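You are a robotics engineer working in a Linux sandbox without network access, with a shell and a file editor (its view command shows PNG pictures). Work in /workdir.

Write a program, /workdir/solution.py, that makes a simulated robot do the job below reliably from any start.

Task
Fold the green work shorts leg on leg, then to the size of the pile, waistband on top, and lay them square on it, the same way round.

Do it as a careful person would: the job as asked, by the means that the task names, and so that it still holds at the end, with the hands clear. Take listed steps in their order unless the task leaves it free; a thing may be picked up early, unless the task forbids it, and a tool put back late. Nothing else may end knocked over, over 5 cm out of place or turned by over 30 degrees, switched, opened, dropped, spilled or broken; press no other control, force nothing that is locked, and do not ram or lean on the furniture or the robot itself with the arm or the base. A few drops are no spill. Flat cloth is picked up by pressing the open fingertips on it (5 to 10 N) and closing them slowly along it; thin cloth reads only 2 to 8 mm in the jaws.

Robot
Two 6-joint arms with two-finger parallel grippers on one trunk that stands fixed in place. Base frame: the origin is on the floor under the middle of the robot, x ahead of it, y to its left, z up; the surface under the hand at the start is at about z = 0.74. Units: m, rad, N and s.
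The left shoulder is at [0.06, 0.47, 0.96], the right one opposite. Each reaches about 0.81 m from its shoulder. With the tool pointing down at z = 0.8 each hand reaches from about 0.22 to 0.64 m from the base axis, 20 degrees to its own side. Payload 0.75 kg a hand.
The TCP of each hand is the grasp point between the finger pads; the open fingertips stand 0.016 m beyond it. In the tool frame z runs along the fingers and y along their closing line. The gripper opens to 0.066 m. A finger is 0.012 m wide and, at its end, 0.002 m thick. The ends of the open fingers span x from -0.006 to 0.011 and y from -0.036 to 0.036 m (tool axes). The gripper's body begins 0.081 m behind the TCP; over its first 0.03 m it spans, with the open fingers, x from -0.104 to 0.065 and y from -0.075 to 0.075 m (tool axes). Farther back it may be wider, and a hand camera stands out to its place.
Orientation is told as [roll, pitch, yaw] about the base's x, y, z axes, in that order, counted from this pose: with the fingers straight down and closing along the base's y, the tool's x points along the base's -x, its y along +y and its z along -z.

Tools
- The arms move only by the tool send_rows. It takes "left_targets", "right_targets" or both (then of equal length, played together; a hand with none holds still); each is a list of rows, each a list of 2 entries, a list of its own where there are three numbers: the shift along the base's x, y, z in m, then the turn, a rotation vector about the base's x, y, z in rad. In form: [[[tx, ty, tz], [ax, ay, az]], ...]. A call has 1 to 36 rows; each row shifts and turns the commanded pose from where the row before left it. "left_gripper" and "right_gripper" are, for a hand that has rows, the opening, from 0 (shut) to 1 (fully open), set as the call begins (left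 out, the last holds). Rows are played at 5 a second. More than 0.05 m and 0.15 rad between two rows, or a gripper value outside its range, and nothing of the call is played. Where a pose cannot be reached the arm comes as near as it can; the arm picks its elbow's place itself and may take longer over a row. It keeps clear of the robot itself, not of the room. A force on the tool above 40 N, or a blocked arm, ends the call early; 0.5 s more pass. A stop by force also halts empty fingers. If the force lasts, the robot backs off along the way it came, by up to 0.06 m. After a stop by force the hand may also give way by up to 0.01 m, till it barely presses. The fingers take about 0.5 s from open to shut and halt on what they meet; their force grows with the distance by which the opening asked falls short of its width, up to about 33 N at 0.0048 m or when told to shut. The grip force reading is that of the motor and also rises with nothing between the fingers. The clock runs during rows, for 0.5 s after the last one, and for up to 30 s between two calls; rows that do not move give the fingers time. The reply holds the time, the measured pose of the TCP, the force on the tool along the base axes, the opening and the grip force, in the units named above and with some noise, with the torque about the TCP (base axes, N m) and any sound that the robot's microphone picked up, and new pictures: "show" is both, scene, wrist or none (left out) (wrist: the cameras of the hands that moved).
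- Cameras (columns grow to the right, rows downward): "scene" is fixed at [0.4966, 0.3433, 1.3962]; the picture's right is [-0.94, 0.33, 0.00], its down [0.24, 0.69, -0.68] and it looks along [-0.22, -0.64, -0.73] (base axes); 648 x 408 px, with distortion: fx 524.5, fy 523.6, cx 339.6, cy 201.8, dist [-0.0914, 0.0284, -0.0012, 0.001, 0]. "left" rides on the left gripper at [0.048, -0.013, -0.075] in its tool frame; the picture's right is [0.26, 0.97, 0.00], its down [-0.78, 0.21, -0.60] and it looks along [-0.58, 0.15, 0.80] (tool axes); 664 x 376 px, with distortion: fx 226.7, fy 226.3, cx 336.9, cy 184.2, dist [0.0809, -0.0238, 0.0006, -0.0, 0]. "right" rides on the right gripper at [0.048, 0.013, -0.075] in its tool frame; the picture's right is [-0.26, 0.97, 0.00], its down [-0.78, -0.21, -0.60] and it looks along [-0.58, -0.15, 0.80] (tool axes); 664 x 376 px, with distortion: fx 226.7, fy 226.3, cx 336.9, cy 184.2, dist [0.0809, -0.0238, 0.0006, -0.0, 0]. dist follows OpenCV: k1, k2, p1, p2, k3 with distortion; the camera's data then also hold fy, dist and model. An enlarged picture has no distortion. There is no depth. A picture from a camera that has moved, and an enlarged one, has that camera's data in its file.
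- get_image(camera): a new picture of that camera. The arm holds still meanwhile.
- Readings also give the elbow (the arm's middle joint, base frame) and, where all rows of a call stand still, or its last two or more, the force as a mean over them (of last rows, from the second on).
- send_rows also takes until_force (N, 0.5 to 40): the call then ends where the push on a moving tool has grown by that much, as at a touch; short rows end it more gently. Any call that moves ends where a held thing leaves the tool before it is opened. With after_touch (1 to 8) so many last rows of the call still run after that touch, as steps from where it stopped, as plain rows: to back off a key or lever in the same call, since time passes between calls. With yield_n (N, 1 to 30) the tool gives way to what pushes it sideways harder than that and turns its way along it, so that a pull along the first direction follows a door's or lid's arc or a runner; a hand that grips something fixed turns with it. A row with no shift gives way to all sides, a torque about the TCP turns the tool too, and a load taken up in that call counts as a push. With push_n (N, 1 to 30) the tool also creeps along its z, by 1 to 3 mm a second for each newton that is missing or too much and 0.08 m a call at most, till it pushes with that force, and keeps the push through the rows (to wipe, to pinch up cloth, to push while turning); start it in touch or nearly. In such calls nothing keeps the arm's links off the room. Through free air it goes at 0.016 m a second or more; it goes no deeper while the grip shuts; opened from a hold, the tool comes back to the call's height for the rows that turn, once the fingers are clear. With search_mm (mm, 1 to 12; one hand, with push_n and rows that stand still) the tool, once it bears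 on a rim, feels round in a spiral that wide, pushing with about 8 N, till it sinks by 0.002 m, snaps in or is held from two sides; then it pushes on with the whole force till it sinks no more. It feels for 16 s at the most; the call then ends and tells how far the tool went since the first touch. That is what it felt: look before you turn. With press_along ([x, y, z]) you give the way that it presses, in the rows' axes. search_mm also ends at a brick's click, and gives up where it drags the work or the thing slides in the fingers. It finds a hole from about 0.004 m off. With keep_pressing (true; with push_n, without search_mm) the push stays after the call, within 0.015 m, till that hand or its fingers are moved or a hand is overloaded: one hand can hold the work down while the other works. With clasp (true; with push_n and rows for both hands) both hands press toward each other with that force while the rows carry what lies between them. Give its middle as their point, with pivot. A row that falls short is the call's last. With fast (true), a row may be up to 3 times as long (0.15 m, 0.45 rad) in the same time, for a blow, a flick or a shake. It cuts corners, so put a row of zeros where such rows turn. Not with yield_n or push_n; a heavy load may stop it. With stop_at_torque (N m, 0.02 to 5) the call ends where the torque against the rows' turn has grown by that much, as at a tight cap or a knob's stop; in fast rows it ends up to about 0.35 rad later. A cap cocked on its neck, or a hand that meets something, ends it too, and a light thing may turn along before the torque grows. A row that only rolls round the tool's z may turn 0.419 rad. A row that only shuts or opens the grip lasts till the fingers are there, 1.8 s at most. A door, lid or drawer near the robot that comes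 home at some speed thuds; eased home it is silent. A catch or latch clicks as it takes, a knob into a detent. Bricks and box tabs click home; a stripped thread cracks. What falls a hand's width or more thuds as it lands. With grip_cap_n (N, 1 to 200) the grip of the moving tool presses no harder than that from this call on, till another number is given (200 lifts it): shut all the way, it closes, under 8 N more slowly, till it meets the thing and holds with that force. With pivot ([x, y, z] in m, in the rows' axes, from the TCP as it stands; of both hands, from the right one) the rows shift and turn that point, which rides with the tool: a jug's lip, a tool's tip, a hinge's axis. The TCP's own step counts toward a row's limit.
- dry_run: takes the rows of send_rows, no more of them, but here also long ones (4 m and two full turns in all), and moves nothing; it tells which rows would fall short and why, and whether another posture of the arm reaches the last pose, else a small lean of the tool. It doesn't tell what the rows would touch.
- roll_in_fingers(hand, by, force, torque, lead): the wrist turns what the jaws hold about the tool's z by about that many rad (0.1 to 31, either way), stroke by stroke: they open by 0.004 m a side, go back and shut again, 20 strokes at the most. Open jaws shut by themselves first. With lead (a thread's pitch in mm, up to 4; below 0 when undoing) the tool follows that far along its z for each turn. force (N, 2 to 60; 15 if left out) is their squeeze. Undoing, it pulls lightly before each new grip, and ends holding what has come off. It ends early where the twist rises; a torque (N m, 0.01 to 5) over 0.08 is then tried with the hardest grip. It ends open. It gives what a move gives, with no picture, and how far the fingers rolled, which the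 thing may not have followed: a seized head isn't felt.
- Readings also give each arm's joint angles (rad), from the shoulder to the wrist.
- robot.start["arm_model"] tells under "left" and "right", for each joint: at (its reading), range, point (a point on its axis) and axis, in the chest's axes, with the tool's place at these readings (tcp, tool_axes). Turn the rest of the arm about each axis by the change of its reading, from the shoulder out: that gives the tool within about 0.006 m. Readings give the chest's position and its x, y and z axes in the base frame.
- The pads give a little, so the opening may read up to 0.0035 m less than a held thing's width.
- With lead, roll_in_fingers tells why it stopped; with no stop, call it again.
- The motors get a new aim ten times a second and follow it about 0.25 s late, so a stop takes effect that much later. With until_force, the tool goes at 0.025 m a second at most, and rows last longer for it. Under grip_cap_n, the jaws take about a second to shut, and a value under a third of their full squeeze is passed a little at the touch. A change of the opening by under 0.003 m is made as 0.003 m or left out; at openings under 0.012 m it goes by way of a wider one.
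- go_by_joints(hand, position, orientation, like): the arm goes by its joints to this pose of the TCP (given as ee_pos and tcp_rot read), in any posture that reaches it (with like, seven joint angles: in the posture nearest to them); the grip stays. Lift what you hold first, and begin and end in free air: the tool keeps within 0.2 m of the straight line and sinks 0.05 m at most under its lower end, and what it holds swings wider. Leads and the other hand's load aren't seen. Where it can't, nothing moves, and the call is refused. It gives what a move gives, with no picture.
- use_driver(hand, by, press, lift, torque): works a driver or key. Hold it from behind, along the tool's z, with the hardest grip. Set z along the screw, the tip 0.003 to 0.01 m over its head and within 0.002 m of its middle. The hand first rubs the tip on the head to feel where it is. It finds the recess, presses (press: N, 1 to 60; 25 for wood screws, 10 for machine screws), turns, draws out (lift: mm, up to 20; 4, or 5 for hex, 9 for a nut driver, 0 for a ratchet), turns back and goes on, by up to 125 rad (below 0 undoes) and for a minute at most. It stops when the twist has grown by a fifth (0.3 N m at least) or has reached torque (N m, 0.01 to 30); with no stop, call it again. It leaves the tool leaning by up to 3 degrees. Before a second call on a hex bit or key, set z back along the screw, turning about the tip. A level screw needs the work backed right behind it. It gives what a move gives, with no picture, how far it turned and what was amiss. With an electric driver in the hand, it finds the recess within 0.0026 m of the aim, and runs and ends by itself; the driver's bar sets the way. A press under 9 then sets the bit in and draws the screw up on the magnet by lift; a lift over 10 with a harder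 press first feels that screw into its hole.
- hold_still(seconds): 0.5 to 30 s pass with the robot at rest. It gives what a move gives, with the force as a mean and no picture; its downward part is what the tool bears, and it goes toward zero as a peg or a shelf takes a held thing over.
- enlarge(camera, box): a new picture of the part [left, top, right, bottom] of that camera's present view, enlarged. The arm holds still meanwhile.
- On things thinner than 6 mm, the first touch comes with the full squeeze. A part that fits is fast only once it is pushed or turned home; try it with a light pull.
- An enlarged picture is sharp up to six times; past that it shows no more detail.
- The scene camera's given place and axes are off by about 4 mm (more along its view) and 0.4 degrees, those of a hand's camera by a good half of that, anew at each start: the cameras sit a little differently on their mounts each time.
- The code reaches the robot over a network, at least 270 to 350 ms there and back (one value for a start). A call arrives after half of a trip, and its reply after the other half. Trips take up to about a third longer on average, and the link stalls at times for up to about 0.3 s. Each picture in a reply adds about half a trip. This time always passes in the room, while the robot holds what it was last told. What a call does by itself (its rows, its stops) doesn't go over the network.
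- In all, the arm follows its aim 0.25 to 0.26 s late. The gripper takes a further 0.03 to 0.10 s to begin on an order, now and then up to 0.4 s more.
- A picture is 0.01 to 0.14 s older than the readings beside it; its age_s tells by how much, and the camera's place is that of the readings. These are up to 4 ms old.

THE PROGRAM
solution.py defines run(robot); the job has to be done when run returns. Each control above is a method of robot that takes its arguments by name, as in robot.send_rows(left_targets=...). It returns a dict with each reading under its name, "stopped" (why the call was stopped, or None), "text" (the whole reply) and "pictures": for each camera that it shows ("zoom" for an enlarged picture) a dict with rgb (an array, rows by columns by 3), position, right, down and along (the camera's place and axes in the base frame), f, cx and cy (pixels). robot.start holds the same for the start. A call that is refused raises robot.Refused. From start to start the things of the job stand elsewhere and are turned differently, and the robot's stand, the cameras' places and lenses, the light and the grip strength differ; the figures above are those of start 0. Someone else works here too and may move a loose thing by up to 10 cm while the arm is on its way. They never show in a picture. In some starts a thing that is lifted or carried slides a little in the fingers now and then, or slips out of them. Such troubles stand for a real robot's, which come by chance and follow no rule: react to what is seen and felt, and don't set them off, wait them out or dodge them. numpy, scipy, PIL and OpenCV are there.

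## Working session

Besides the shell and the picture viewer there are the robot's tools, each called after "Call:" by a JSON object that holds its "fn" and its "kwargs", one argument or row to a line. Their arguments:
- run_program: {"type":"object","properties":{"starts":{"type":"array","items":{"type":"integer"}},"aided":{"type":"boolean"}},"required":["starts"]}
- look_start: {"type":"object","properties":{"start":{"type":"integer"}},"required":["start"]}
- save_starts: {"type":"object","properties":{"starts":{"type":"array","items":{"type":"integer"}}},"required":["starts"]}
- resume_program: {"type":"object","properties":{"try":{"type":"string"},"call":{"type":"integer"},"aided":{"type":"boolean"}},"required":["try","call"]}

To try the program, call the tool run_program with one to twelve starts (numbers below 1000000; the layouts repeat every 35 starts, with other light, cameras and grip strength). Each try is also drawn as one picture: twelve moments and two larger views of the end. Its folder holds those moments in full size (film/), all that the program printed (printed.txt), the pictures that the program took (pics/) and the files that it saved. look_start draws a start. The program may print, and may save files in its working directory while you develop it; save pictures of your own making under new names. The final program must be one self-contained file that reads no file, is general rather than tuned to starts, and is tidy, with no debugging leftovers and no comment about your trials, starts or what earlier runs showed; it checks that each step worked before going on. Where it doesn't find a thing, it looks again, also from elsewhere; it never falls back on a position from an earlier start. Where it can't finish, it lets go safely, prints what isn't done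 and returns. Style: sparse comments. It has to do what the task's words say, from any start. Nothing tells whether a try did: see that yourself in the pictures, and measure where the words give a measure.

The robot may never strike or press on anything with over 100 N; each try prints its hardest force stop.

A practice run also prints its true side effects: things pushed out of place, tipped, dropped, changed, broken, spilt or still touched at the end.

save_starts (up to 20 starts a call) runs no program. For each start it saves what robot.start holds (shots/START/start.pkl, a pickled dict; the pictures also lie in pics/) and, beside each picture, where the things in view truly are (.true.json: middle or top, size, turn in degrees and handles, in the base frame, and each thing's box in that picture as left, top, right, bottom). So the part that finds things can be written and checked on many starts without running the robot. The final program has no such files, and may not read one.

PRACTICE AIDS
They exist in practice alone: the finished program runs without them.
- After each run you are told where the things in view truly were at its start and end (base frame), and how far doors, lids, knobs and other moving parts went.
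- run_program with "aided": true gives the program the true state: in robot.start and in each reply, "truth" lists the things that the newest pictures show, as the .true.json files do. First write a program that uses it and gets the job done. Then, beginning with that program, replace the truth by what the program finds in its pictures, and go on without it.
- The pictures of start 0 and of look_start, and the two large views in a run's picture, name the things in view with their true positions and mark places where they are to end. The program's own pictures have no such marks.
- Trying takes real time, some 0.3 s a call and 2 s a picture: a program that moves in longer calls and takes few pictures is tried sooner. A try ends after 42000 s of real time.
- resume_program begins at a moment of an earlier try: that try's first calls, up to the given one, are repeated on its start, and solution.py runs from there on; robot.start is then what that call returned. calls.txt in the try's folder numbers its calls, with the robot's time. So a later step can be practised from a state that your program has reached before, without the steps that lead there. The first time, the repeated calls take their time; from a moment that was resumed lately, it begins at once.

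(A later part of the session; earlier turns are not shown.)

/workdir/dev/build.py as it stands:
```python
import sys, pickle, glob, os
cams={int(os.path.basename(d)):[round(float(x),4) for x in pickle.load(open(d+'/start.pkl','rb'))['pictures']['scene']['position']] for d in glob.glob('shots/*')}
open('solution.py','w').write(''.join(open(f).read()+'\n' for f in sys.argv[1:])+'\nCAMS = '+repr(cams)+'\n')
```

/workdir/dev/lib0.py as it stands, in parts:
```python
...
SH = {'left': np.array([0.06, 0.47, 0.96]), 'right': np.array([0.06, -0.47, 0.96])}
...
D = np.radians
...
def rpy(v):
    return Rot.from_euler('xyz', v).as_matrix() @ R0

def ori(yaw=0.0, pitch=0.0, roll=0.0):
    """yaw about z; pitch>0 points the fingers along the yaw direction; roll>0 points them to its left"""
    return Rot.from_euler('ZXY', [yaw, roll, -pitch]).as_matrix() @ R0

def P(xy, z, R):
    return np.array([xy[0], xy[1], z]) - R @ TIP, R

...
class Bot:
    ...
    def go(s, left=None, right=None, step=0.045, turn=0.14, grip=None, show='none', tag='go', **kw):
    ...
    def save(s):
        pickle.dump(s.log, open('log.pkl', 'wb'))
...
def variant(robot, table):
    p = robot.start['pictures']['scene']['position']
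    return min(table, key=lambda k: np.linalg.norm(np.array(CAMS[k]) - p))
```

View /workdir/runs/006_start316/film.png

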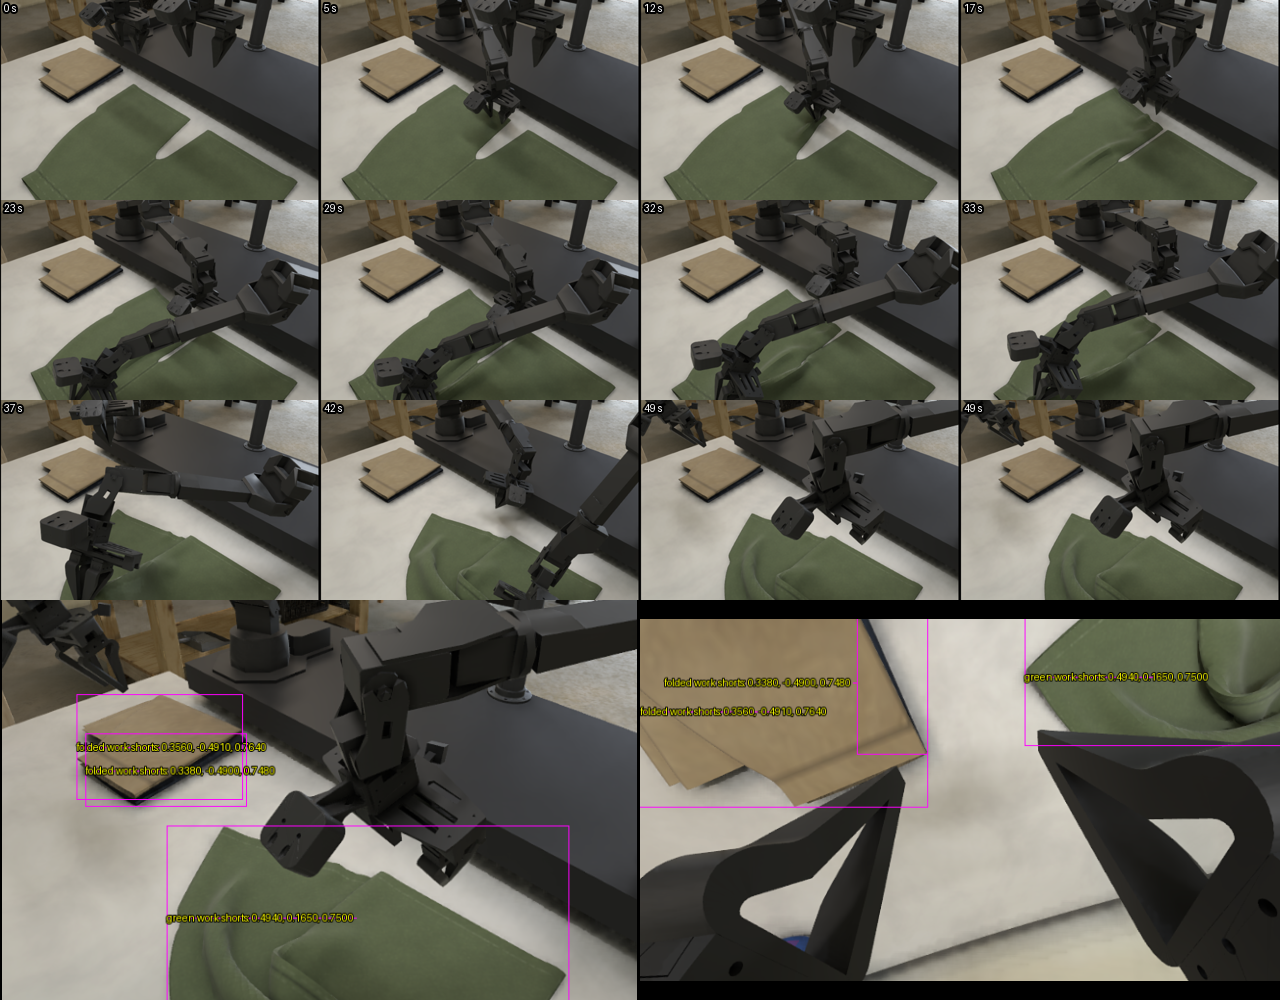

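```bash
cd /workdir; cat > dev/ik.py <<'E'
import numpy as np, pickle, glob
exec(open('dev/lib0.py').read())
L1, L2, L3, OFF = 0.3059, 0.300, 0.1997, 0.1974
def ik(h, p, R):
    w = p - L3 * R[:, 2] - SH[h]
    az = np.arctan2(w[1], w[0]); r = np.hypot(w[0], w[1]); d = np.hypot(r, w[2])
    c = np.clip((L1**2 + d*d - L2**2) / (2*L1*d), -1, 1)
    al = np.arctan2(r, w[2]) - np.arccos(c)
    be = np.arctan2(r - L1*np.sin(al), w[2] - L1*np.cos(al))
    if be < -1: be += 2*np.pi
    f = np.array([np.sin(be)*np.cos(az), np.sin(be)*np.sin(az), np.cos(be)])
    s = np.array([-np.sin(az), np.cos(az), 0]); dn = np.cross(s, f)
    z = R[:, 2]
    q6 = np.arccos(np.clip(z @ f, -1, 1)); q5 = np.arctan2(z @ s, z @ dn)
    ax = s*np.cos(q5) - dn*np.sin(q5)
    q7 = np.arctan2(np.cross(ax, R[:, 1]) @ z, ax @ R[:, 1])
    return np.array([az, al - OFF, be - al + OFF, q5, q6, q7]), d
if __name__ == '__main__':
    for f in ['runs/006_start1/log.pkl', 'runs/004_start1/log.pkl']:
        for tag, L in pickle.load(open(f, 'rb'))[:14:2]:
            for h in SH:
                if h+'_ee_pos' not in L: continue
                q, d = ik(h, np.array(L[h+'_ee_pos']), rpy(L[h+'_tcp_rot']))
                print(tag, h, q.round(3), round(d,3), np.delete(L[h+'_joint angles'], 2))
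E
python3 dev/ik.py; python3 - <<'E'
import pickle
L=pickle.load(open('/workdir/runs/006_start1/log.pkl','rb'))
print(L[0][1]['text']); print(L[0][1].keys())
E
```

```text
above left [-0.648  1.058  0.836  0.472  0.611 -0.709] 0.575 [ 0.648  1.063  0.829 -0.469  0.616  0.705]
above right [ 1.102  1.219  0.295 -0.002  1.621  1.079] 0.605 [ 1.101  1.234  0.267 -0.002  1.635  1.077]
press left [-0.643  1.223  0.682  0.493  0.582 -0.723] 0.588 [ 0.644  1.225  0.679 -0.492  0.585  0.721]
press right [ 1.105  1.236  0.428 -0.001  1.472  1.081] 0.602 [ 1.105  1.239  0.421 -0.002  1.477  1.08 ]
lift left [-0.642  1.083  0.784  0.437  0.65  -0.663] 0.58 [ 0.642  1.086  0.78  -0.433  0.651  0.658]
lift right [ 1.107  1.181  0.336 -0.002  1.651  1.081] 0.604 [ 1.107  1.199  0.3   -0.002  1.67   1.08 ]
turn left [-0.693  1.174  0.23   0.655  1.374 -1.089] 0.606 [ 0.693  1.183  0.213 -0.653  1.381  1.084]
turn right [0.811 0.613 0.884 0.024 1.674 0.036] 0.571 [0.812 0.614 0.881 0.024 1.676 0.035]
lay left [-0.599  0.66   2.009  2.052  0.549 -3.062] 0.374 [ 0.6    0.66   2.009 -2.049  0.55   3.06 ]
lay right [ 1.298  1.114  0.739 -0.322  1.481  0.566] 0.584 [ 1.299  1.114  0.738 -0.321  1.48   0.565]
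off left [-0.59   0.6    2.097  2.063  0.553 -3.069] 0.353 [ 0.59   0.602  2.094 -2.059  0.553  3.065]
off right [ 1.316  1.137  0.665 -0.322  1.534  0.566] 0.589 [ 1.316  1.14   0.661 -0.323  1.536  0.565]
look left [-0.648  0.041  1.407 -0.007  1.708 -0.652] 0.498 [0.649 0.044 1.403 0.007 1.709 0.653]
look right [-0.037 -0.087  1.571  0.01   1.969 -0.031] 0.468 [-0.037 -0.086  1.571  0.01   1.969 -0.031]
above left [-0.387  0.331  2.042 -0.011  0.756 -0.379] 0.366 [0.386 0.333 2.039 0.012 0.757 0.377]
above right [-0.04   0.133  1.647  0.007  1.844 -0.032] 0.454 [-0.04   0.134  1.646  0.005  1.845 -0.033]
down left [-0.386  0.437  2.048 -0.013  0.643 -0.377] 0.364 [0.386 0.438 2.047 0.014 0.644 0.375]
down right [-0.04   0.134  1.651  0.006  1.842 -0.032] 0.453 [-0.04   0.136  1.648  0.005  1.843 -0.033]
down left [-0.386  0.463  2.054 -0.012  0.61  -0.378] 0.363 [0.386 0.464 2.051 0.016 0.613 0.375]
down right [-0.039  0.134  1.653  0.006  1.84  -0.031] 0.452 [-0.038  0.136  1.649  0.005  1.843 -0.033]
down left [-0.385  0.466  2.054 -0.015  0.592 -0.37 ] 0.363 [0.386 0.468 2.053 0.016 0.593 0.37 ]
down right [-0.038  0.135  1.654  0.005  1.84  -0.033] 0.452 [-0.038  0.136  1.651  0.005  1.841 -0.033]
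down left [-0.384  0.465  2.053 -0.017  0.577 -0.371] 0.363 [0.386 0.466 2.053 0.016 0.578 0.372]
down right [-0.039  0.136  1.654  0.005  1.841 -0.033] 0.452 [-0.038  0.138  1.651  0.005  1.841 -0.033]
t: 2.7
left_ee_pos: [0.6479, 0.0905, 0.8105]
left_tcp_rot: [-0.005, -0.73, -0.238]
left_ft_force: [-14.6, 10.6, 3.5]
left_wrist_torque: [0.14, 0.26, 0.15]
left_width: 0.066
left_grasp_force: 0.0
left_joint angles: [0.648, 1.063, 0.0, 0.829, -0.469, 0.616, 0.705]
left_elbow: [0.2921, 0.2938, 1.054]
right_ee_pos: [0.3328, 0.0679, 0.8245]
right_tcp_rot: [0.005, -0.005, 0.023]
right_ft_force: [-5.7, -12.7, 3.6]
right_wrist_torque: [0.17, -0.15, 0.03]
right_width: 0.066
right_grasp_force: 0.1
right_joint angles: [1.101, 1.234, 0.0, 0.267, -0.002, 1.635, 1.077]
right_elbow: [0.1971, -0.1999, 1.003]
right hand out of reach, approached as far as the arm can: row 10 (row 10: joint 2 at its end (1 is at the shoulder); short by 0.005 m and 0.0 rad)
left joints allow a turn about the tool's z of: [3.665, -2.269]
right joints allow a turn about the tool's z of: [1.92, -4.014]
chest position: [-0.0, 0.0001, 0.9602]
chest axes: [[1.0, 0.0, 0.0], [0.0, 1.0, 0.0], [0.0, 0.0, 1.0]]
dict_keys(['stopped', 'text', 't', 'left_ee_pos', 'left_tcp_rot', 'left_ft_force', 'left_wrist_torque', 'left_width', 'left_grasp_force', 'left_joint angles', 'left_elbow', 'right_ee_pos', 'right_tcp_rot', 'right_ft_force', 'right_wrist_torque', 'right_width', 'right_grasp_force', 'right_joint angles', 'right_elbow', 'right hand out of reach, approached as far as the arm can', "left joints allow a turn about the tool's z of", "right joints allow a turn about the tool's z of", 'chest position', 'chest axes', 'truth', 'pictures'])
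```

```bash
cd /workdir; cat > dev/e3.py <<'E'
import re
def run(robot):
    b = Bot(robot)
    v = variant(robot, [1, 316, 106, 211])
    try:
        if v == 1:
            b.go(left=P((0.4, 0.45), 1.0, ori(0)), right=P((0.42, -0.2), 0.95, ori(0)))
            first = True
            for y in (0.0, -0.35, -0.5, -0.62):
                for z in (0.74, 0.78):
                    for yaw, pit, rol in ((0,0,0),(0,-20,0),(0,20,0),(0,45,0),(45,0,0),(45,25,0),(90,0,0),(90,40,0),(-90,0,0),(0,0,30)):
                        if (y == 0) != (z == 0.74): continue
                        R = ori(D(yaw), D(pit), D(rol))
                        p0, R0_ = b.cmd['right']; p1 = P((0.42, y), z, R)[0]
                        rv = Rot.from_matrix(R @ R0_.T).as_rotvec()
                        rows = [[((p1 - p0)/2).tolist(), (rv/2).tolist()]]*2 + [[[-0.008, 0, 0], [0, 0, 0]]] * 33
                        r = robot.dry_run(right_targets=rows)
                        if first: print(r['text']); first = False
                        m = re.search(r'row (\d+)[^;]*', r['text'])
                        print(y, z, yaw, pit, rol, 'x=%.3f' % (0.42 - 0.008 * (int(m.group(1)) - 2)) if m else None, r['text'][:200].replace('\n', ' '))
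            for yaw in (0, 90):
                b.go(left=P((0.4, 0.2), 0.9, ori(D(yaw))), right=P((0.4, -0.2), 0.9, ori(D(yaw))))
                r = robot.dry_run(left_targets=[[[0, -0.005, 0], [0, 0, 0]]] * 35, right_targets=[[[0, 0.005, 0], [0, 0, 0]]] * 35)
                print(yaw, r['text'][:400])
        b.go(left=P((0.35, 0.5), 1.15, ori(0)), right=P((0.35, -0.5), 1.15, ori(0, -0.3)), show='both')
        b.go(left=P((0.35, 0.5), 1.15, ori(0)), right=P((0.42, -0.48), 1.05, ori(0, -0.5)), show='both')
        for k in [((0.42, 0.1), 1.1, (0, -20, 0)), ((0.42, 0.1), 0.95, (0, -20, 0)), ((0.42, 0.1), 0.85, (0, 0, 0)), ((0.30, 0.12), 0.85, (0, 0, 0)), ((0.29, 0.13), 0.77, (0, 0, 0)), ((0.6, 0.12), 0.85, (-15, 35, 0)), ((0.65, 0.09), 0.77, (-20, 42, 0)), ((0.6, 0.28), 0.78, (0, 10, 0))]:
            b.go(left=P(k[0], k[1], ori(*D(k[2]))), show='both')
        b.go(left=P((0.35, 0.5), 1.15, ori(0)))
        for k in [((0.42, -0.1), 1.1, (0, -20, 0)), ((0.42, -0.1), 0.95, (0, -20, 0)), ((0.42, -0.05), 0.85, (0, 0, 0)), ((0.30, 0.0), 0.85, (0, 0, 0)), ((0.28, 0.04), 0.77, (0, 0, 0)), ((0.45, -0.2), 0.78, (0, 0, 0)), ((0.45, -0.3), 1.05, (90, -20, 0)), ((0.4, -0.6), 0.85, (90, 0, 0))]:
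            b.go(right=P(k[0], k[1], ori(*D(k[2]))), show='both')
    finally:
        b.save()
E
python3 dev/build.py dev/lib0.py dev/e3.py
```

```text
(no output)
```

Call:
{"fn": "run_program", "kwargs": {
  "starts": [1,316,106,211],
  "aided": true
}}

```text
start 1: the program ran to its end; ended at 71 s after 64 calls; force stops 0; side effects: none; picture: runs/007_start1/film.png
truly, at the start (base frame, m): green work shorts middle [0.468, 0.079, 0.743], its own corners (two of the hem, then the upper outer ends) [[0.223, 0.39, 0.746], [0.238, -0.244, 0.746], [0.714, -0.114, 0.747], [0.704, 0.279, 0.751]], the middle of its top edge [0.71, 0.085, 0.742], 100% lying open; folded work shorts middle [0.356, -0.491, 0.764], turned -82.0 degrees
truly, at the end (base frame, m): green work shorts middle [0.475, -0.067, 0.743], its own corners (two of the hem, then the upper outer ends) [[0.133, 0.135, 0.745], [0.395, -0.391, 0.755], [0.773, -0.127, 0.745], [0.603, 0.208, 0.75]], the middle of its top edge [0.685, 0.038, 0.742], 97% lying open; folded work shorts middle [0.35, -0.549, 0.764], turned -107.0 degrees; folded work shorts middle [0.34, -0.532, 0.748], turned -108.0 degrees; laundry detergent middle [0.75, -0.67, 0.881], turned -82.0 degrees; lid middle [0.75, -0.67, 1.006], turned -82.0 degrees
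nd (1 is at the shoulder); short by 0.043 m and 0.017 rad)']
    T [0.468, 0.079, 0.743] [[0.223, 0.39, 0.746], [0.238, -0.244, 0.746], [0.714, -0.114, 0.747], [0.704, 0.279, 0.751]] neck [0.71, 0.085, 0.742] top 0.759 open 1.0 {}
[16 go] t=55.2 wall=186 stop=None
    right [ 0.4209 -0.2601  0.9219] err [   1.7 -160.2  -28.6] [1.3 3.  1.9] F [7.1, 3.2, 4.3] w 0.066 0.0 r 0.603
    T [0.468, 0.079, 0.743] [[0.223, 0.39, 0.746], [0.238, -0.244, 0.746], [0.714, -0.114, 0.747], [0.704, 0.279, 0.751]] neck [0.71, 0.085, 0.742] top 0.759 open 1.0 {}
[17 go] t=57.5 wall=193 stop=None
    right [ 0.4174 -0.2149  0.8114] err [  -1.4 -164.8  -38.8] [0.  4.2 2.5] F [11.3, 6.2, -2.1] w 0.066 0.1 r 0.565
    T [0.468, 0.079, 0.743] [[0.223, 0.39, 0.746], [0.238, -0.244, 0.746], [0.714, -0.114, 0.747], [0.704, 0.279, 0.751]] neck [0.71, 0.085, 0.742] top 0.759 open 1.0 {}
[18 go] t=59.3 wall=199 stop=None
    right [ 0.3022 -0.168   0.8125] err [   3.2 -167.7  -37.7] [-0.8  3.7  2.5] F [10.0, 10.2, -4.8] w 0.066 0.2 r 0.539
    T [0.468, 0.079, 0.743] [[0.223, 0.39, 0.746], [0.238, -0.244, 0.746], [0.714, -0.114, 0.747], [0.704, 0.279, 0.751]] neck [0.71, 0.085, 0.742] top 0.759 open 1.0 {}
[19 go] t=61.1 wall=209 stop=None
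    right [ 0.2785 -0.13    0.7422] err [  -0.7 -169.9  -27.9] [0.1 2.8 2.6] F [-5.9, -10.5, 5.0] w 0.066 0.1 r 0.557
    T [0.468, 0.079, 0.743] [[0.223, 0.39, 0.746], [0.238, -0.244, 0.746], [0.714, -0.114, 0.747], [0.704, 0.279, 0.751]] neck [0.71, 0.085, 0.742] top 0.758 open 1.0 {}
[20 go] t=63.8 wall=284 stop=None
    right [ 0.4438 -0.3575  0.7539] err [  -5.4 -157.7  -26.2] [1.1 2.9 2.4] F [-11.6, -0.9, 3.9] w 0.0658 0.2 r 0.478
    T [0.475, -0.066, 0.743] [[0.133, 0.136, 0.745], [0.394, -0.383, 0.751], [0.772, -0.127, 0.745], [0.603, 0.208, 0.751]] neck [0.685, 0.038, 0.742] top 0.779 open 0.97 {}
[21 go] t=67.4 wall=331 stop=None
    right [ 0.452  -0.4604  1.005 ] err [   2.8 -159.7  -45.4] [-2.5  4.5  1.7] F [-1.3, -0.4, -7.8] w 0.066 0.1 r 0.546
    T [0.475, -0.067, 0.743] [[0.133, 0.135, 0.745], [0.395, -0.391, 0.755], [0.773, -0.127, 0.745], [0.603, 0.208, 0.75]] neck [0.685, 0.038, 0.742] top 0.782 open 0.97 {}
[22 go] t=70.5 wall=344 stop=None
    right [ 0.3946 -0.7549  0.8216] err [  -5.  -154.4  -28.5] [-1.7  2.   2.7] F [-10.4, 7.7, 1.9] w 0.066 0.0 r 0.378
    T [0.475, -0.067, 0.743] [[0.133, 0.135, 0.745], [0.395, -0.391, 0.755], [0.773, -0.127, 0.745], [0.603, 0.208, 0.75]] neck [0.685, 0.038, 0.742] top 0.782 open 0.97 {}

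start 316: the program ran to its end; ended at 44 s after 19 calls; force stops 0; side effects: ws pile was pushed out of place; picture: runs/007_start316/film.png
truly, at the start (base frame, m): green work shorts middle [0.468, 0.079, 0.743], its own corners (two of the hem, then the upper outer ends) [[0.223, 0.39, 0.746], [0.238, -0.244, 0.746], [0.714, -0.114, 0.747], [0.704, 0.279, 0.751]], the middle of its top edge [0.71, 0.085, 0.742], 100% lying open; folded work shorts middle [0.356, -0.491, 0.764], turned -82.0 degrees; folded work shorts middle [0.338, -0.49, 0.748], turned -84.0 degrees
truly, at the end (base frame, m): green work shorts middle [0.473, -0.059, 0.743], its own corners (two of the hem, then the upper outer ends) [[0.137, 0.154, 0.745], [0.386, -0.395, 0.76], [0.768, -0.131, 0.745], [0.609, 0.212, 0.75]], the middle of its top edge [0.686, 0.039, 0.742], 98% lying open; folded work shorts middle [0.351, -0.555, 0.764], turned -105.0 degrees; folded work shorts middle [0.341, -0.538, 0.748], turned -106.0 degrees; laundry detergent middle [0.75, -0.67, 0.881], turned -82.0 degrees
nd (1 is at the shoulder); short by 0.011 m and 0.0 rad)']
    T [0.468, 0.079, 0.743] [[0.223, 0.39, 0.746], [0.238, -0.244, 0.746], [0.714, -0.114, 0.747], [0.704, 0.279, 0.751]] neck [0.71, 0.085, 0.742] top 0.759 open 1.0 {}
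[13 go] t=29.7 wall=95 stop=None
    right [ 0.4201 -0.2656  0.9233] err [   0.9 -165.9  -27.2] [ 0.8  3.  -0.6] F [7.0, 3.6, 3.6] w 0.0661 0.1 r 0.603
    T [0.468, 0.079, 0.743] [[0.223, 0.39, 0.746], [0.238, -0.244, 0.746], [0.714, -0.114, 0.747], [0.704, 0.279, 0.751]] neck [0.71, 0.085, 0.742] top 0.759 open 1.0 {}
[14 go] t=31.4 wall=101 stop=None
    right [ 0.4153 -0.218   0.8124] err [  -3.5 -168.   -37.8] [0.2 4.3 0.1] F [10.5, 7.1, -1.9] w 0.0661 0.1 r 0.565
    T [0.468, 0.079, 0.743] [[0.223, 0.39, 0.746], [0.238, -0.244, 0.746], [0.714, -0.114, 0.747], [0.704, 0.279, 0.751]] neck [0.71, 0.085, 0.742] top 0.759 open 1.0 {}
[15 go] t=33.2 wall=107 stop=None
    right [ 0.2971 -0.1701  0.8101] err [  -1.9 -169.9  -40.1] [-0.6  3.6  0.2] F [9.3, 11.3, -4.0] w 0.0661 0.0 r 0.539
    T [0.468, 0.079, 0.743] [[0.223, 0.39, 0.746], [0.238, -0.244, 0.746], [0.714, -0.114, 0.747], [0.704, 0.279, 0.751]] neck [0.71, 0.085, 0.742] top 0.759 open 1.0 {}
[16 go] t=35.0 wall=117 stop=None
    right [ 0.2758 -0.1325  0.7445] err [  -3.4 -172.6  -25.6] [0.3 2.8 0.3] F [-5.9, -8.9, 4.7] w 0.0661 0.2 r 0.557
    T [0.468, 0.079, 0.743] [[0.223, 0.39, 0.746], [0.238, -0.244, 0.746], [0.714, -0.114, 0.747], [0.704, 0.279, 0.751]] neck [0.71, 0.085, 0.742] top 0.758 open 1.0 {}
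[17 go] t=37.5 wall=194 stop=None
    right [ 0.4421 -0.3636  0.7539] err [  -7.1 -164.   -26.2] [1.4 2.8 0.1] F [-11.8, -1.2, 3.5] w 0.0657 0.1 r 0.478
    T [0.473, -0.06, 0.743] [[0.137, 0.154, 0.746], [0.394, -0.387, 0.763], [0.768, -0.131, 0.745], [0.609, 0.212, 0.751]] neck [0.686, 0.039, 0.742] top 0.784 open 0.97 {}
[18 go] t=41.0 wall=261 stop=None
    right [ 0.4463 -0.4633  1.0057] err [  -2.7 -162.6  -44.7] [-2.7  3.8 -0.6] F [-0.3, -0.4, -6.7] w 0.0661 0.1 r 0.546
    T [0.473, -0.059, 0.743] [[0.137, 0.154, 0.745], [0.386, -0.395, 0.76], [0.768, -0.131, 0.745], [0.609, 0.212, 0.75]] neck [0.686, 0.039, 0.742] top 0.784 open 0.98 {}
[19 go] t=44.0 wall=271 stop=None
    right [ 0.3938 -0.7603  0.8226] err [  -5.7 -159.7  -27.5] [-2.   2.   0.3] F [-9.8, 8.5, 2.1] w 0.0661 0.0 r 0.378
    T [0.473, -0.059, 0.743] [[0.137, 0.154, 0.745], [0.386, -0.395, 0.76], [0.768, -0.131, 0.745], [0.609, 0.212, 0.75]] neck [0.686, 0.039, 0.742] top 0.784 open 0.98 {}

start 106: the program ran to its end; ended at 45 s after 19 calls; force stops 0; side effects: none; picture: runs/007_start106/film.png
truly, at the start (base frame, m): green work shorts middle [0.468, 0.079, 0.743], its own corners (two of the hem, then the upper outer ends) [[0.223, 0.39, 0.746], [0.238, -0.244, 0.746], [0.714, -0.114, 0.747], [0.704, 0.279, 0.751]], the middle of its top edge [0.71, 0.085, 0.742], 100% lying open; folded work shorts middle [0.356, -0.491, 0.764], turned -82.0 degrees
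truly, at the end (base frame, m): green work shorts middle [0.477, -0.066, 0.743], its own corners (two of the hem, then the upper outer ends) [[0.139, 0.141, 0.745], [0.402, -0.414, 0.782], [0.773, -0.133, 0.745], [0.608, 0.207, 0.75]], the middle of its top edge [0.689, 0.035, 0.742], 97% lying open; folded work shorts middle [0.354, -0.553, 0.764], turned -107.0 degrees; folded work shorts middle [0.344, -0.536, 0.748], turned -108.0 degrees; laundry detergent middle [0.75, -0.67, 0.881], turned -82.0 degrees
at the shoulder); short by 0.046 m and 0.017 rad)']
    T [0.468, 0.079, 0.743] [[0.223, 0.39, 0.746], [0.238, -0.244, 0.746], [0.714, -0.114, 0.747], [0.704, 0.279, 0.751]] neck [0.71, 0.085, 0.742] top 0.759 open 1.0 {}
[13 go] t=29.8 wall=93 stop=None
    right [ 0.4184 -0.2618  0.923 ] err [  -0.9 -162.   -27.4] [ 0.5  2.9 -0.4] F [8.9, 2.7, 2.4] w 0.0661 0.0 r 0.603
    T [0.468, 0.079, 0.743] [[0.223, 0.39, 0.746], [0.238, -0.244, 0.746], [0.714, -0.114, 0.747], [0.704, 0.279, 0.751]] neck [0.71, 0.085, 0.742] top 0.759 open 1.0 {}
[14 go] t=31.6 wall=98 stop=None
    right [ 0.4145 -0.2161  0.8152] err [  -4.3 -166.1  -35. ] [-0.1  4.3 -0.1] F [10.5, 7.5, -2.5] w 0.0661 0.1 r 0.565
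    T [0.468, 0.079, 0.743] [[0.223, 0.39, 0.746], [0.238, -0.244, 0.746], [0.714, -0.114, 0.747], [0.704, 0.279, 0.751]] neck [0.71, 0.085, 0.742] top 0.759 open 1.0 {}
[15 go] t=33.4 wall=104 stop=None
    right [ 0.2973 -0.1664  0.8133] err [  -1.8 -166.2  -36.9] [-0.6  3.4  0. ] F [8.7, 10.6, -4.2] w 0.0661 0.1 r 0.539
    T [0.468, 0.079, 0.743] [[0.223, 0.39, 0.746], [0.238, -0.244, 0.746], [0.714, -0.114, 0.747], [0.704, 0.279, 0.751]] neck [0.71, 0.085, 0.742] top 0.759 open 1.0 {}
[16 go] t=35.1 wall=112 stop=None
    right [ 0.2753 -0.1302  0.7444] err [  -4.  -170.3  -25.7] [0.3 2.6 0.2] F [-5.8, -9.4, 4.7] w 0.0661 0.0 r 0.557
    T [0.468, 0.079, 0.743] [[0.223, 0.39, 0.746], [0.238, -0.244, 0.746], [0.714, -0.114, 0.747], [0.704, 0.279, 0.751]] neck [0.71, 0.085, 0.742] top 0.758 open 1.0 {}
[17 go] t=37.7 wall=186 stop=None
    right [ 0.4422 -0.3593  0.7549] err [  -7.1 -159.7  -25.2] [ 1.4  2.6 -0. ] F [-11.4, -1.0, 3.4] w 0.0658 0.0 r 0.478
    T [0.477, -0.066, 0.743] [[0.139, 0.142, 0.746], [0.396, -0.397, 0.772], [0.773, -0.132, 0.745], [0.608, 0.207, 0.751]] neck [0.689, 0.036, 0.742] top 0.787 open 0.97 {}
[18 go] t=41.3 wall=270 stop=None
    right [ 0.4492 -0.4619  1.0077] err [   0.2 -161.3  -42.7] [-2.3  3.8 -0.7] F [-0.6, 0.1, -7.8] w 0.0661 0.1 r 0.546
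    T [0.477, -0.066, 0.743] [[0.139, 0.141, 0.745], [0.402, -0.414, 0.782], [0.773, -0.133, 0.745], [0.608, 0.207, 0.75]] neck [0.689, 0.035, 0.742] top 0.796 open 0.97 {}
[19 go] t=44.3 wall=279 stop=None
    right [ 0.3942 -0.7592  0.8249] err [  -5.3 -158.7  -25.2] [-1.6  1.9  0.4] F [-9.7, 8.1, 1.4] w 0.0661 0.1 r 0.378
    T [0.477, -0.066, 0.743] [[0.139, 0.141, 0.745], [0.402, -0.414, 0.782], [0.773, -0.133, 0.745], [0.608, 0.207, 0.75]] neck [0.689, 0.035, 0.742] top 0.796 open 0.97 {}

start 211: the program ran to its end; ended at 46 s after 19 calls; force stops 0; side effects: none; picture: runs/007_start211/film.png
truly, at the start (base frame, m): green work shorts middle [0.468, 0.079, 0.743], its own corners (two of the hem, then the upper outer ends) [[0.223, 0.39, 0.746], [0.238, -0.244, 0.746], [0.714, -0.113, 0.747], [0.704, 0.279, 0.751]], the middle of its top edge [0.71, 0.085, 0.742], 100% lying open; folded work shorts middle [0.356, -0.491, 0.764], turned -82.0 degrees; folded work shorts middle [0.338, -0.49, 0.748], turned -84.0 degrees
truly, at the end (base frame, m): green work shorts middle [0.471, 0.062, 0.742], its own corners (two of the hem, then the upper outer ends) [[0.224, 0.375, 0.745], [0.297, -0.297, 0.743], [0.716, -0.113, 0.746], [0.69, 0.272, 0.751]], the middle of its top edge [0.704, 0.082, 0.742], 98% lying open; folded work shorts middle [0.35, -0.548, 0.764], turned -103.0 degrees; folded work shorts middle [0.338, -0.527, 0.748], turned -102.0 degrees; laundry detergent middle [0.75, -0.67, 0.881], turned -82.0 degrees
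, 0.751]] neck [0.71, 0.085, 0.742] top 0.759 open 1.0 {}
[13 go] t=30.5 wall=96 stop=None
    right [ 0.4175 -0.2584  0.9223] err [  -1.8 -158.6  -28.1] [ 0.6  3.  -0.1] F [8.2, 4.3, 2.9] w 0.066 0.0 r 0.603
     ['stops so far: 1']
    T [0.468, 0.079, 0.743] [[0.223, 0.39, 0.746], [0.238, -0.244, 0.746], [0.714, -0.113, 0.747], [0.704, 0.279, 0.751]] neck [0.71, 0.085, 0.742] top 0.759 open 1.0 {}
[14 go] t=32.3 wall=102 stop=None
    right [ 0.4121 -0.2124  0.813 ] err [  -6.8 -162.4  -37.2] [-0.   4.1  0.1] F [12.0, 7.7, -3.4] w 0.066 0.0 r 0.565
     ['stops so far: 1']
    T [0.468, 0.079, 0.743] [[0.223, 0.39, 0.746], [0.238, -0.244, 0.746], [0.714, -0.113, 0.747], [0.704, 0.279, 0.751]] neck [0.71, 0.085, 0.742] top 0.759 open 1.0 {}
[15 go] t=34.1 wall=108 stop=None
    right [ 0.2956 -0.1611  0.8137] err [  -3.5 -160.9  -36.5] [-0.5  3.3  0.2] F [9.4, 10.9, -2.8] w 0.066 0.0 r 0.539
     ['stops so far: 1']
    T [0.468, 0.079, 0.743] [[0.223, 0.39, 0.746], [0.238, -0.244, 0.746], [0.714, -0.113, 0.747], [0.704, 0.279, 0.751]] neck [0.71, 0.085, 0.742] top 0.759 open 1.0 {}
[16 go] t=35.9 wall=114 stop=None
    right [ 0.274  -0.1231  0.7466] err [  -5.3 -163.2  -23.5] [0.3 2.5 0.3] F [-6.6, -9.3, 4.7] w 0.066 0.0 r 0.557
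     ['stops so far: 1']
    T [0.468, 0.079, 0.743] [[0.223, 0.39, 0.746], [0.238, -0.244, 0.746], [0.714, -0.113, 0.747], [0.704, 0.279, 0.751]] neck [0.71, 0.085, 0.742] top 0.758 open 1.0 {}
[17 go] t=38.5 wall=178 stop=None
    right [ 0.4401 -0.3571  0.7561] err [  -9.2 -157.4  -24. ] [1.3 2.5 0.1] F [-12.2, -2.2, 4.1] w 0.0658 0.0 r 0.478
     ['stops so far: 1']
    T [0.471, 0.062, 0.742] [[0.224, 0.375, 0.745], [0.297, -0.297, 0.743], [0.716, -0.113, 0.746], [0.69, 0.272, 0.751]] neck [0.704, 0.082, 0.742] top 0.758 open 0.98 {}
[18 go] t=42.1 wall=194 stop=None
    right [ 0.4478 -0.4552  1.0083] err [  -1.2 -154.7  -42.1] [-2.2  4.  -0.3] F [-1.0, 0.4, -7.4] w 0.066 0.1 r 0.546
     ['stops so far: 1']
    T [0.471, 0.062, 0.742] [[0.224, 0.375, 0.745], [0.297, -0.297, 0.743], [0.716, -0.113, 0.746], [0.69, 0.272, 0.751]] neck [0.704, 0.082, 0.742] top 0.758 open 0.98 {}
[19 go] t=45.1 wall=204 stop=None
    right [ 0.3935 -0.7528  0.824 ] err [  -5.8 -152.3  -26.1] [-1.6  2.4  0.4] F [-10.0, 8.2, 2.2] w 0.066 0.0 r 0.378
     ['stops so far: 1']
    T [0.471, 0.062, 0.742] [[0.224, 0.375, 0.745], [0.297, -0.297, 0.743], [0.716, -0.113, 0.746], [0.69, 0.272, 0.751]] neck [0.704, 0.082, 0.742] top 0.758 open 0.98 {}
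```

```bash
cd /workdir; head -75 runs/007_start1/printed.txt | cut -c1-230 | grep -v "    T "; grep -n "stop=[^N]" runs/007_start211/printed.txt | cut -c1-300
```

```text
[1 go] t=2.3 wall=6 stop=None
    left [0.396  0.4493 1.0028] err [-3.8 -0.6  2.8] [-0.5  0.6  0.1] F [-1.6, -0.6, -0.4] w 0.066 0.0 r 0.428
    right [ 0.4191 -0.1997  0.9423] err [-0.6  0.5 -7.7] [-0.5  0.9  0.2] F [13.4, 10.3, 2.1] w 0.066 0.1 r 0.497
right hand would fall short: row 26, 27, 28, 29, 30, 31, 32, 33, 34, 35 (row 26: the arm would meet the robot's body; short by 0.003 m and 0.0 rad; no clear posture reaches the last pose from here)
0.0 0.74 0 0 0 x=0.228 right hand would fall short: row 26, 27, 28, 29, 30, 31, 32, 33, 34, 35 (row 26: the arm would meet the robot's body; short by 0.003 m and 0.0 rad; no clear posture reaches the last pose from here)
0.0 0.74 0 -20 0 x=0.420 right hand would fall short: row 2, 3, 4, 5, 6, 7, 8, 9, 33, 34, 35 (row 2: joint 2 at its end (1 is at the shoulder); short by 0.054 m and 0.052 rad; no clear posture reaches the last pose from here)
0.0 0.74 0 20 0 x=0.268 right hand would fall short: row 21, 22, 23, 24, 25, 26, 27, 28, 29, 30, 31, 32, 33, 34, 35 (row 21: the arm would meet the robot's body; short by 0.003 m and 0.0 rad; no clear posture reaches the las
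0.0 0.74 0 45 0 x=0.308 right hand would fall short: row 16, 17, 18, 19, 20, 21, 22, 23, 24, 25, 26, 27, 28, 29, 30, 31, 32, 33, 34, 35 (row 16: the arm would meet the robot's body; short by 0.009 m and 0.0 rad; no clear pos
0.0 0.74 45 0 0 x=0.228 right hand would fall short: row 26, 27, 28, 29, 30, 31, 32, 33, 34, 35 (row 26: the arm would meet the robot's body; short by 0.01 m and 0.0 rad; no clear posture reaches the last pose from here)
0.0 0.74 45 25 0 x=0.260 right hand would fall short: row 22, 23, 24, 25, 26, 27, 28, 29, 30, 31, 32, 33, 34, 35 (row 22: the arm would meet the robot's body; short by 0.008 m and 0.0 rad; no clear posture reaches the last po
0.0 0.74 90 0 0 x=0.228 right hand would fall short: row 26, 27, 28, 29, 30, 31, 32, 33, 34, 35 (row 26: the arm would meet the robot's body; short by 0.009 m and 0.0 rad; no clear posture reaches the last pose from here)
0.0 0.74 90 40 0 x=0.244 right hand would fall short: row 24, 25, 26, 27, 28, 29, 30, 31, 32, 33, 34, 35 (row 24: the arm would meet the robot's body; short by 0.008 m and 0.0 rad; no clear posture reaches the last pose from 
0.0 0.74 -90 0 0 x=0.236 right hand would fall short: row 25, 26, 27, 28, 29, 30, 31, 32, 33, 34, 35 (row 25: the arm would meet the robot's body; short by 0.003 m and 0.0 rad; no clear posture reaches the last pose from here
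0.0 0.74 0 0 30 x=0.228 right hand would fall short: row 26, 27, 28, 29, 30, 31, 32, 33, 34, 35 (row 26: the arm would meet the robot's body; short by 0.01 m and 0.0 rad; no clear posture reaches the last pose from here)
-0.35 0.78 0 0 0 x=0.188 right hand would fall short: row 31, 32, 33, 34, 35 (row 31: the arm would meet the robot's body; short by 0.005 m and 0.0 rad; no clear posture reaches the last pose from here)
-0.35 0.78 0 -20 0 x=0.180 right hand would fall short: row 32, 33, 34, 35 (row 32: the arm would meet the robot's body; short by 0.004 m and 0.0 rad; no clear posture reaches the last pose from here)
-0.35 0.78 0 20 0 x=0.212 right hand would fall short: row 28, 29, 30, 31, 32, 33, 34, 35 (row 28: the arm would meet the robot's body; short by 0.006 m and 0.0 rad; no clear posture reaches the last pose from here)
-0.35 0.78 0 45 0 x=0.284 right hand would fall short: row 19, 20, 21, 22, 23, 24, 25, 26, 27, 28, 29, 30, 31, 32, 33, 34, 35 (row 19: the arm would meet the robot's body; short by 0.009 m and 0.0 rad; no clear posture reaches
-0.35 0.78 45 0 0 x=0.220 right hand would fall short: row 27, 28, 29, 30, 31, 32, 33, 34, 35 (row 27: the arm would meet the robot's body; short by 0.006 m and 0.0 rad; no clear posture reaches the last pose from here)
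-0.35 0.78 45 25 0 x=0.244 right hand would fall short: row 24, 25, 26, 27, 28, 29, 30, 31, 32, 33, 34, 35 (row 24: the arm would meet the robot's body; short by 0.008 m and 0.0 rad; no clear posture reaches the last pose from 
-0.35 0.78 90 0 0 x=0.220 right hand would fall short: row 27, 28, 29, 30, 31, 32, 33, 34, 35 (row 27: the arm would meet the robot's body; short by 0.01 m and 0.0 rad; no clear posture reaches the last pose from here)
-0.35 0.78 90 40 0 x=0.236 right hand would fall short: row 25, 26, 27, 28, 29, 30, 31, 32, 33, 34, 35 (row 25: the arm would meet the robot's body; short by 0.005 m and 0.0 rad; no clear posture reaches the last pose from here
-0.35 0.78 -90 0 0 x=0.228 right hand would fall short: row 26, 27, 28, 29, 30, 31, 32, 33, 34, 35 (row 26: the arm would meet the robot's body; short by 0.005 m and 0.0 rad; no clear posture reaches the last pose from here)
-0.35 0.78 0 0 30 x=0.196 right hand would fall short: row 30, 31, 32, 33, 34, 35 (row 30: the arm would meet the robot's body; short by 0.008 m and 0.0 rad; no clear posture reaches the last pose from here)
-0.5 0.78 0 0 0 x=0.220 right hand would fall short: row 27, 28, 29, 30, 31, 32, 33, 34, 35 (row 27: the arm would meet the robot's body; short by 0.008 m and 0.0 rad; no clear posture reaches the last pose from here)
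-0.5 0.78 0 -20 0 x=0.180 right hand would fall short: row 32, 33, 34, 35 (row 32: the arm would meet the robot's body; short by 0.006 m and 0.0 rad; no clear posture reaches the last pose from here)
-0.5 0.78 0 20 0 x=0.260 right hand would fall short: row 22, 23, 24, 25, 26, 27, 28, 29, 30, 31, 32, 33, 34, 35 (row 22: the arm would meet the robot's body; short by 0.004 m and 0.0 rad; no clear posture reaches the last po
-0.5 0.78 0 45 0 x=0.420 right hand would fall short: row 2, 3, 4, 5, 6, 7, 8, 9, 10, 11, 12, 13, 14, 15, 16, 17, 18, 19, 20, 21, 22, 23, 24, 25, 26, 27, 28, 29, 30, 31, 32, 33, 34, 35 (row 2: the arm can't take that pose fro
-0.5 0.78 45 0 0 x=0.220 right hand would fall short: row 27, 28, 29, 30, 31, 32, 33, 34, 35 (row 27: the arm would meet the robot's body; short by 0.008 m and 0.0 rad; no clear posture reaches the last pose from here)
-0.5 0.78 45 25 0 x=0.252 right hand would fall short: row 23, 24, 25, 26, 27, 28, 29, 30, 31, 32, 33, 34, 35 (row 23: the arm would meet the robot's body; short by 0.009 m and 0.0 rad; no clear posture reaches the last pose f
-0.5 0.78 90 0 0 x=0.236 right hand would fall short: row 25, 26, 27, 28, 29, 30, 31, 32, 33, 34, 35 (row 25: the arm would meet the robot's body; short by 0.005 m and 0.0 rad; no clear posture reaches the last pose from here
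-0.5 0.78 90 40 0 x=0.228 right hand would fall short: row 26, 27, 28, 29, 30, 31, 32, 33, 34, 35 (row 26: the arm would meet the robot's body; short by 0.009 m and 0.0 rad; no clear posture reaches the last pose from here)
-0.5 0.78 -90 0 0 x=0.236 right hand would fall short: row 25, 26, 27, 28, 29, 30, 31, 32, 33, 34, 35 (row 25: the arm would meet the robot's body; short by 0.009 m and 0.0 rad; no clear posture reaches the last pose from here
-0.5 0.78 0 0 30 x=0.204 right hand would fall short: row 29, 30, 31, 32, 33, 34, 35 (row 29: the arm would meet the robot's body; short by 0.01 m and 0.0 rad; no clear posture reaches the last pose from here)
-0.62 0.78 0 0 0 x=0.188 right hand would fall short: row 31, 32, 33, 34, 35 (row 31: the arm would meet the robot's body; short by 0.005 m and 0.0 rad; no clear posture reaches the last pose from here)
-0.62 0.78 0 -20 0 x=0.180 right hand would fall short: row 32, 33, 34, 35 (row 32: the arm would meet the robot's body; short by 0.004 m and 0.0 rad; no clear posture reaches the last pose from here)
-0.62 0.78 0 20 0 x=0.204 right hand would fall short: row 29, 30, 31, 32, 33, 34, 35 (row 29: the arm would meet the robot's body; short by 0.01 m and 0.0 rad; no clear posture reaches the last pose from here)
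-0.62 0.78 0 45 0 x=0.284 right hand would fall short: row 19, 20, 21, 22, 23, 24, 25, 26, 27, 28, 29, 30, 31, 32, 33, 34, 35 (row 19: the arm would meet the robot's body; short by 0.006 m and 0.0 rad; no clear posture reaches
-0.62 0.78 45 0 0 x=0.220 right hand would fall short: row 27, 28, 29, 30, 31, 32, 33, 34, 35 (row 27: the arm would meet the robot's body; short by 0.006 m and 0.0 rad; no clear posture reaches the last pose from here)
-0.62 0.78 45 25 0 x=0.228 right hand would fall short: row 26, 27, 28, 29, 30, 31, 32, 33, 34, 35 (row 26: the arm would meet the robot's body; short by 0.009 m and 0.0 rad; no clear posture reaches the last pose from here)
-0.62 0.78 90 0 0 x=0.220 right hand would fall short: row 27, 28, 29, 30, 31, 32, 33, 34, 35 (row 27: the arm would meet the robot's body; short by 0.009 m and 0.0 rad; no clear posture reaches the last pose from here; it doe
-0.62 0.78 90 40 0 None every row is in reach
-0.62 0.78 -90 0 0 None every row is in reach
-0.62 0.78 0 0 30 x=0.180 right hand would fall short: row 32, 33, 34, 35 (row 32: the arm would meet the robot's body; short by 0.009 m and 0.0 rad; no clear posture reaches the last pose from here)
[2 go] t=19.4 wall=70 stop=None
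    left [0.3985 0.2058 0.9052] err [-1.4  5.9  5.2] [-0.4  0.2 -0.1] F [-8.3, 7.3, -0.4] w 0.066 0.1 r 0.463
    right [ 0.3993 -0.2031  0.8911] err [-0.4 -2.9 -8.9] [-0.5  0.9  0.3] F [13.2, 9.1, -0.9] w 0.066 0.0 r 0.463
0 every row is in reach
[3 go] t=23.0 wall=80 stop=None
    left [0.4003 0.2008 0.9047] err [0.1 0.5 4.7] [ 0.9 -0.7 -0.4] F [0.6, 0.3, 1.4] w 0.066 0.1 r 0.460
    right [ 0.397  -0.2041  0.8965] err [-2.3 -4.  -3.5] [-0.4  2.5 -0.7] F [-6.3, -5.1, -5.0] w 0.066 0.1 r 0.463
90 every row is in reach
[4 go] t=26.7 wall=92 stop=None
    left [0.3514 0.5009 1.15  ] err [1.6 1.2 0. ] [-1.   0.6  0.2] F [-4.3, -0.6, -6.6] w 0.066 0.1 r 0.501
    right [ 0.3508 -0.4907  1.1484] err [ 0.6  9.3 -1.5] [ 1.5 -0.8  2.8] F [-13.1, 0.6, -11.9] w 0.066 0.0 r 0.533
     ['right hand out of reach, approached as far as the arm can: row 12 (row 12: joint 5 at its end (1 is at the shoulder); short by 0.012 m and 0.052 rad)']
[5 go] t=28.7 wall=100 stop=None
    left [0.351  0.5016 1.1512] err [1.1 1.9 1.2] [-1.   0.5  0.2] F [-3.5, -1.1, -6.6] w 0.066 0.0 r 0.501
    right [ 0.4156 -0.474   1.0473] err [-4.5  5.9 -2.6] [ 1.8 -0.4  1.9] F [-16.0, 0.6, -6.1] w 0.066 0.1 r 0.543
[6 go] t=31.7 wall=108 stop=None
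    left [0.3989 0.2219 1.1163] err [-22.8 122.1  17.1] [-0.6 -6.6  0.5] F [-16.4, 9.9, -11.9] w 0.066 0.1 r 0.667
     ['left hand out of reach, approached as far as the arm can: row 8 (row 8: joint 5 at its end (1 is at the shoulder); short by 0.043 m and 0.035 rad)']
[7 go] t=33.7 wall=115 stop=None
    left [0.3973 0.2213 0.9565] err [-24.  121.4   7.1] [ 0.1 -5.3  0.7] F [11.5, -7.1, 1.6] w 0.066 0.1 r 0.603
[8 go] t=35.5 wall=121 stop=None
    left [0.3954 0.2252 0.8579] err [-26.  125.1   8.1] [ 0.2 -4.8 -0.1] F [10.6, -7.5, -3.0] w 0.066 0.0 r 0.529
[9 go] t=37.3 wall=127 stop=None
    left [0.2769 0.2436 0.8631] err [-24.7 123.6  13.3] [ 0.1 -5.7  0. ] F [7.0, -6.6, -1.6] w 0.066 0.0 r 0.439
[10 go] t=38.9 wall=134 stop=None
36:[11 go] t=26.4 wall=82 stop=stopped in row 12 (left hand): the arm was blocked; the commanded pose is now the measured one
```

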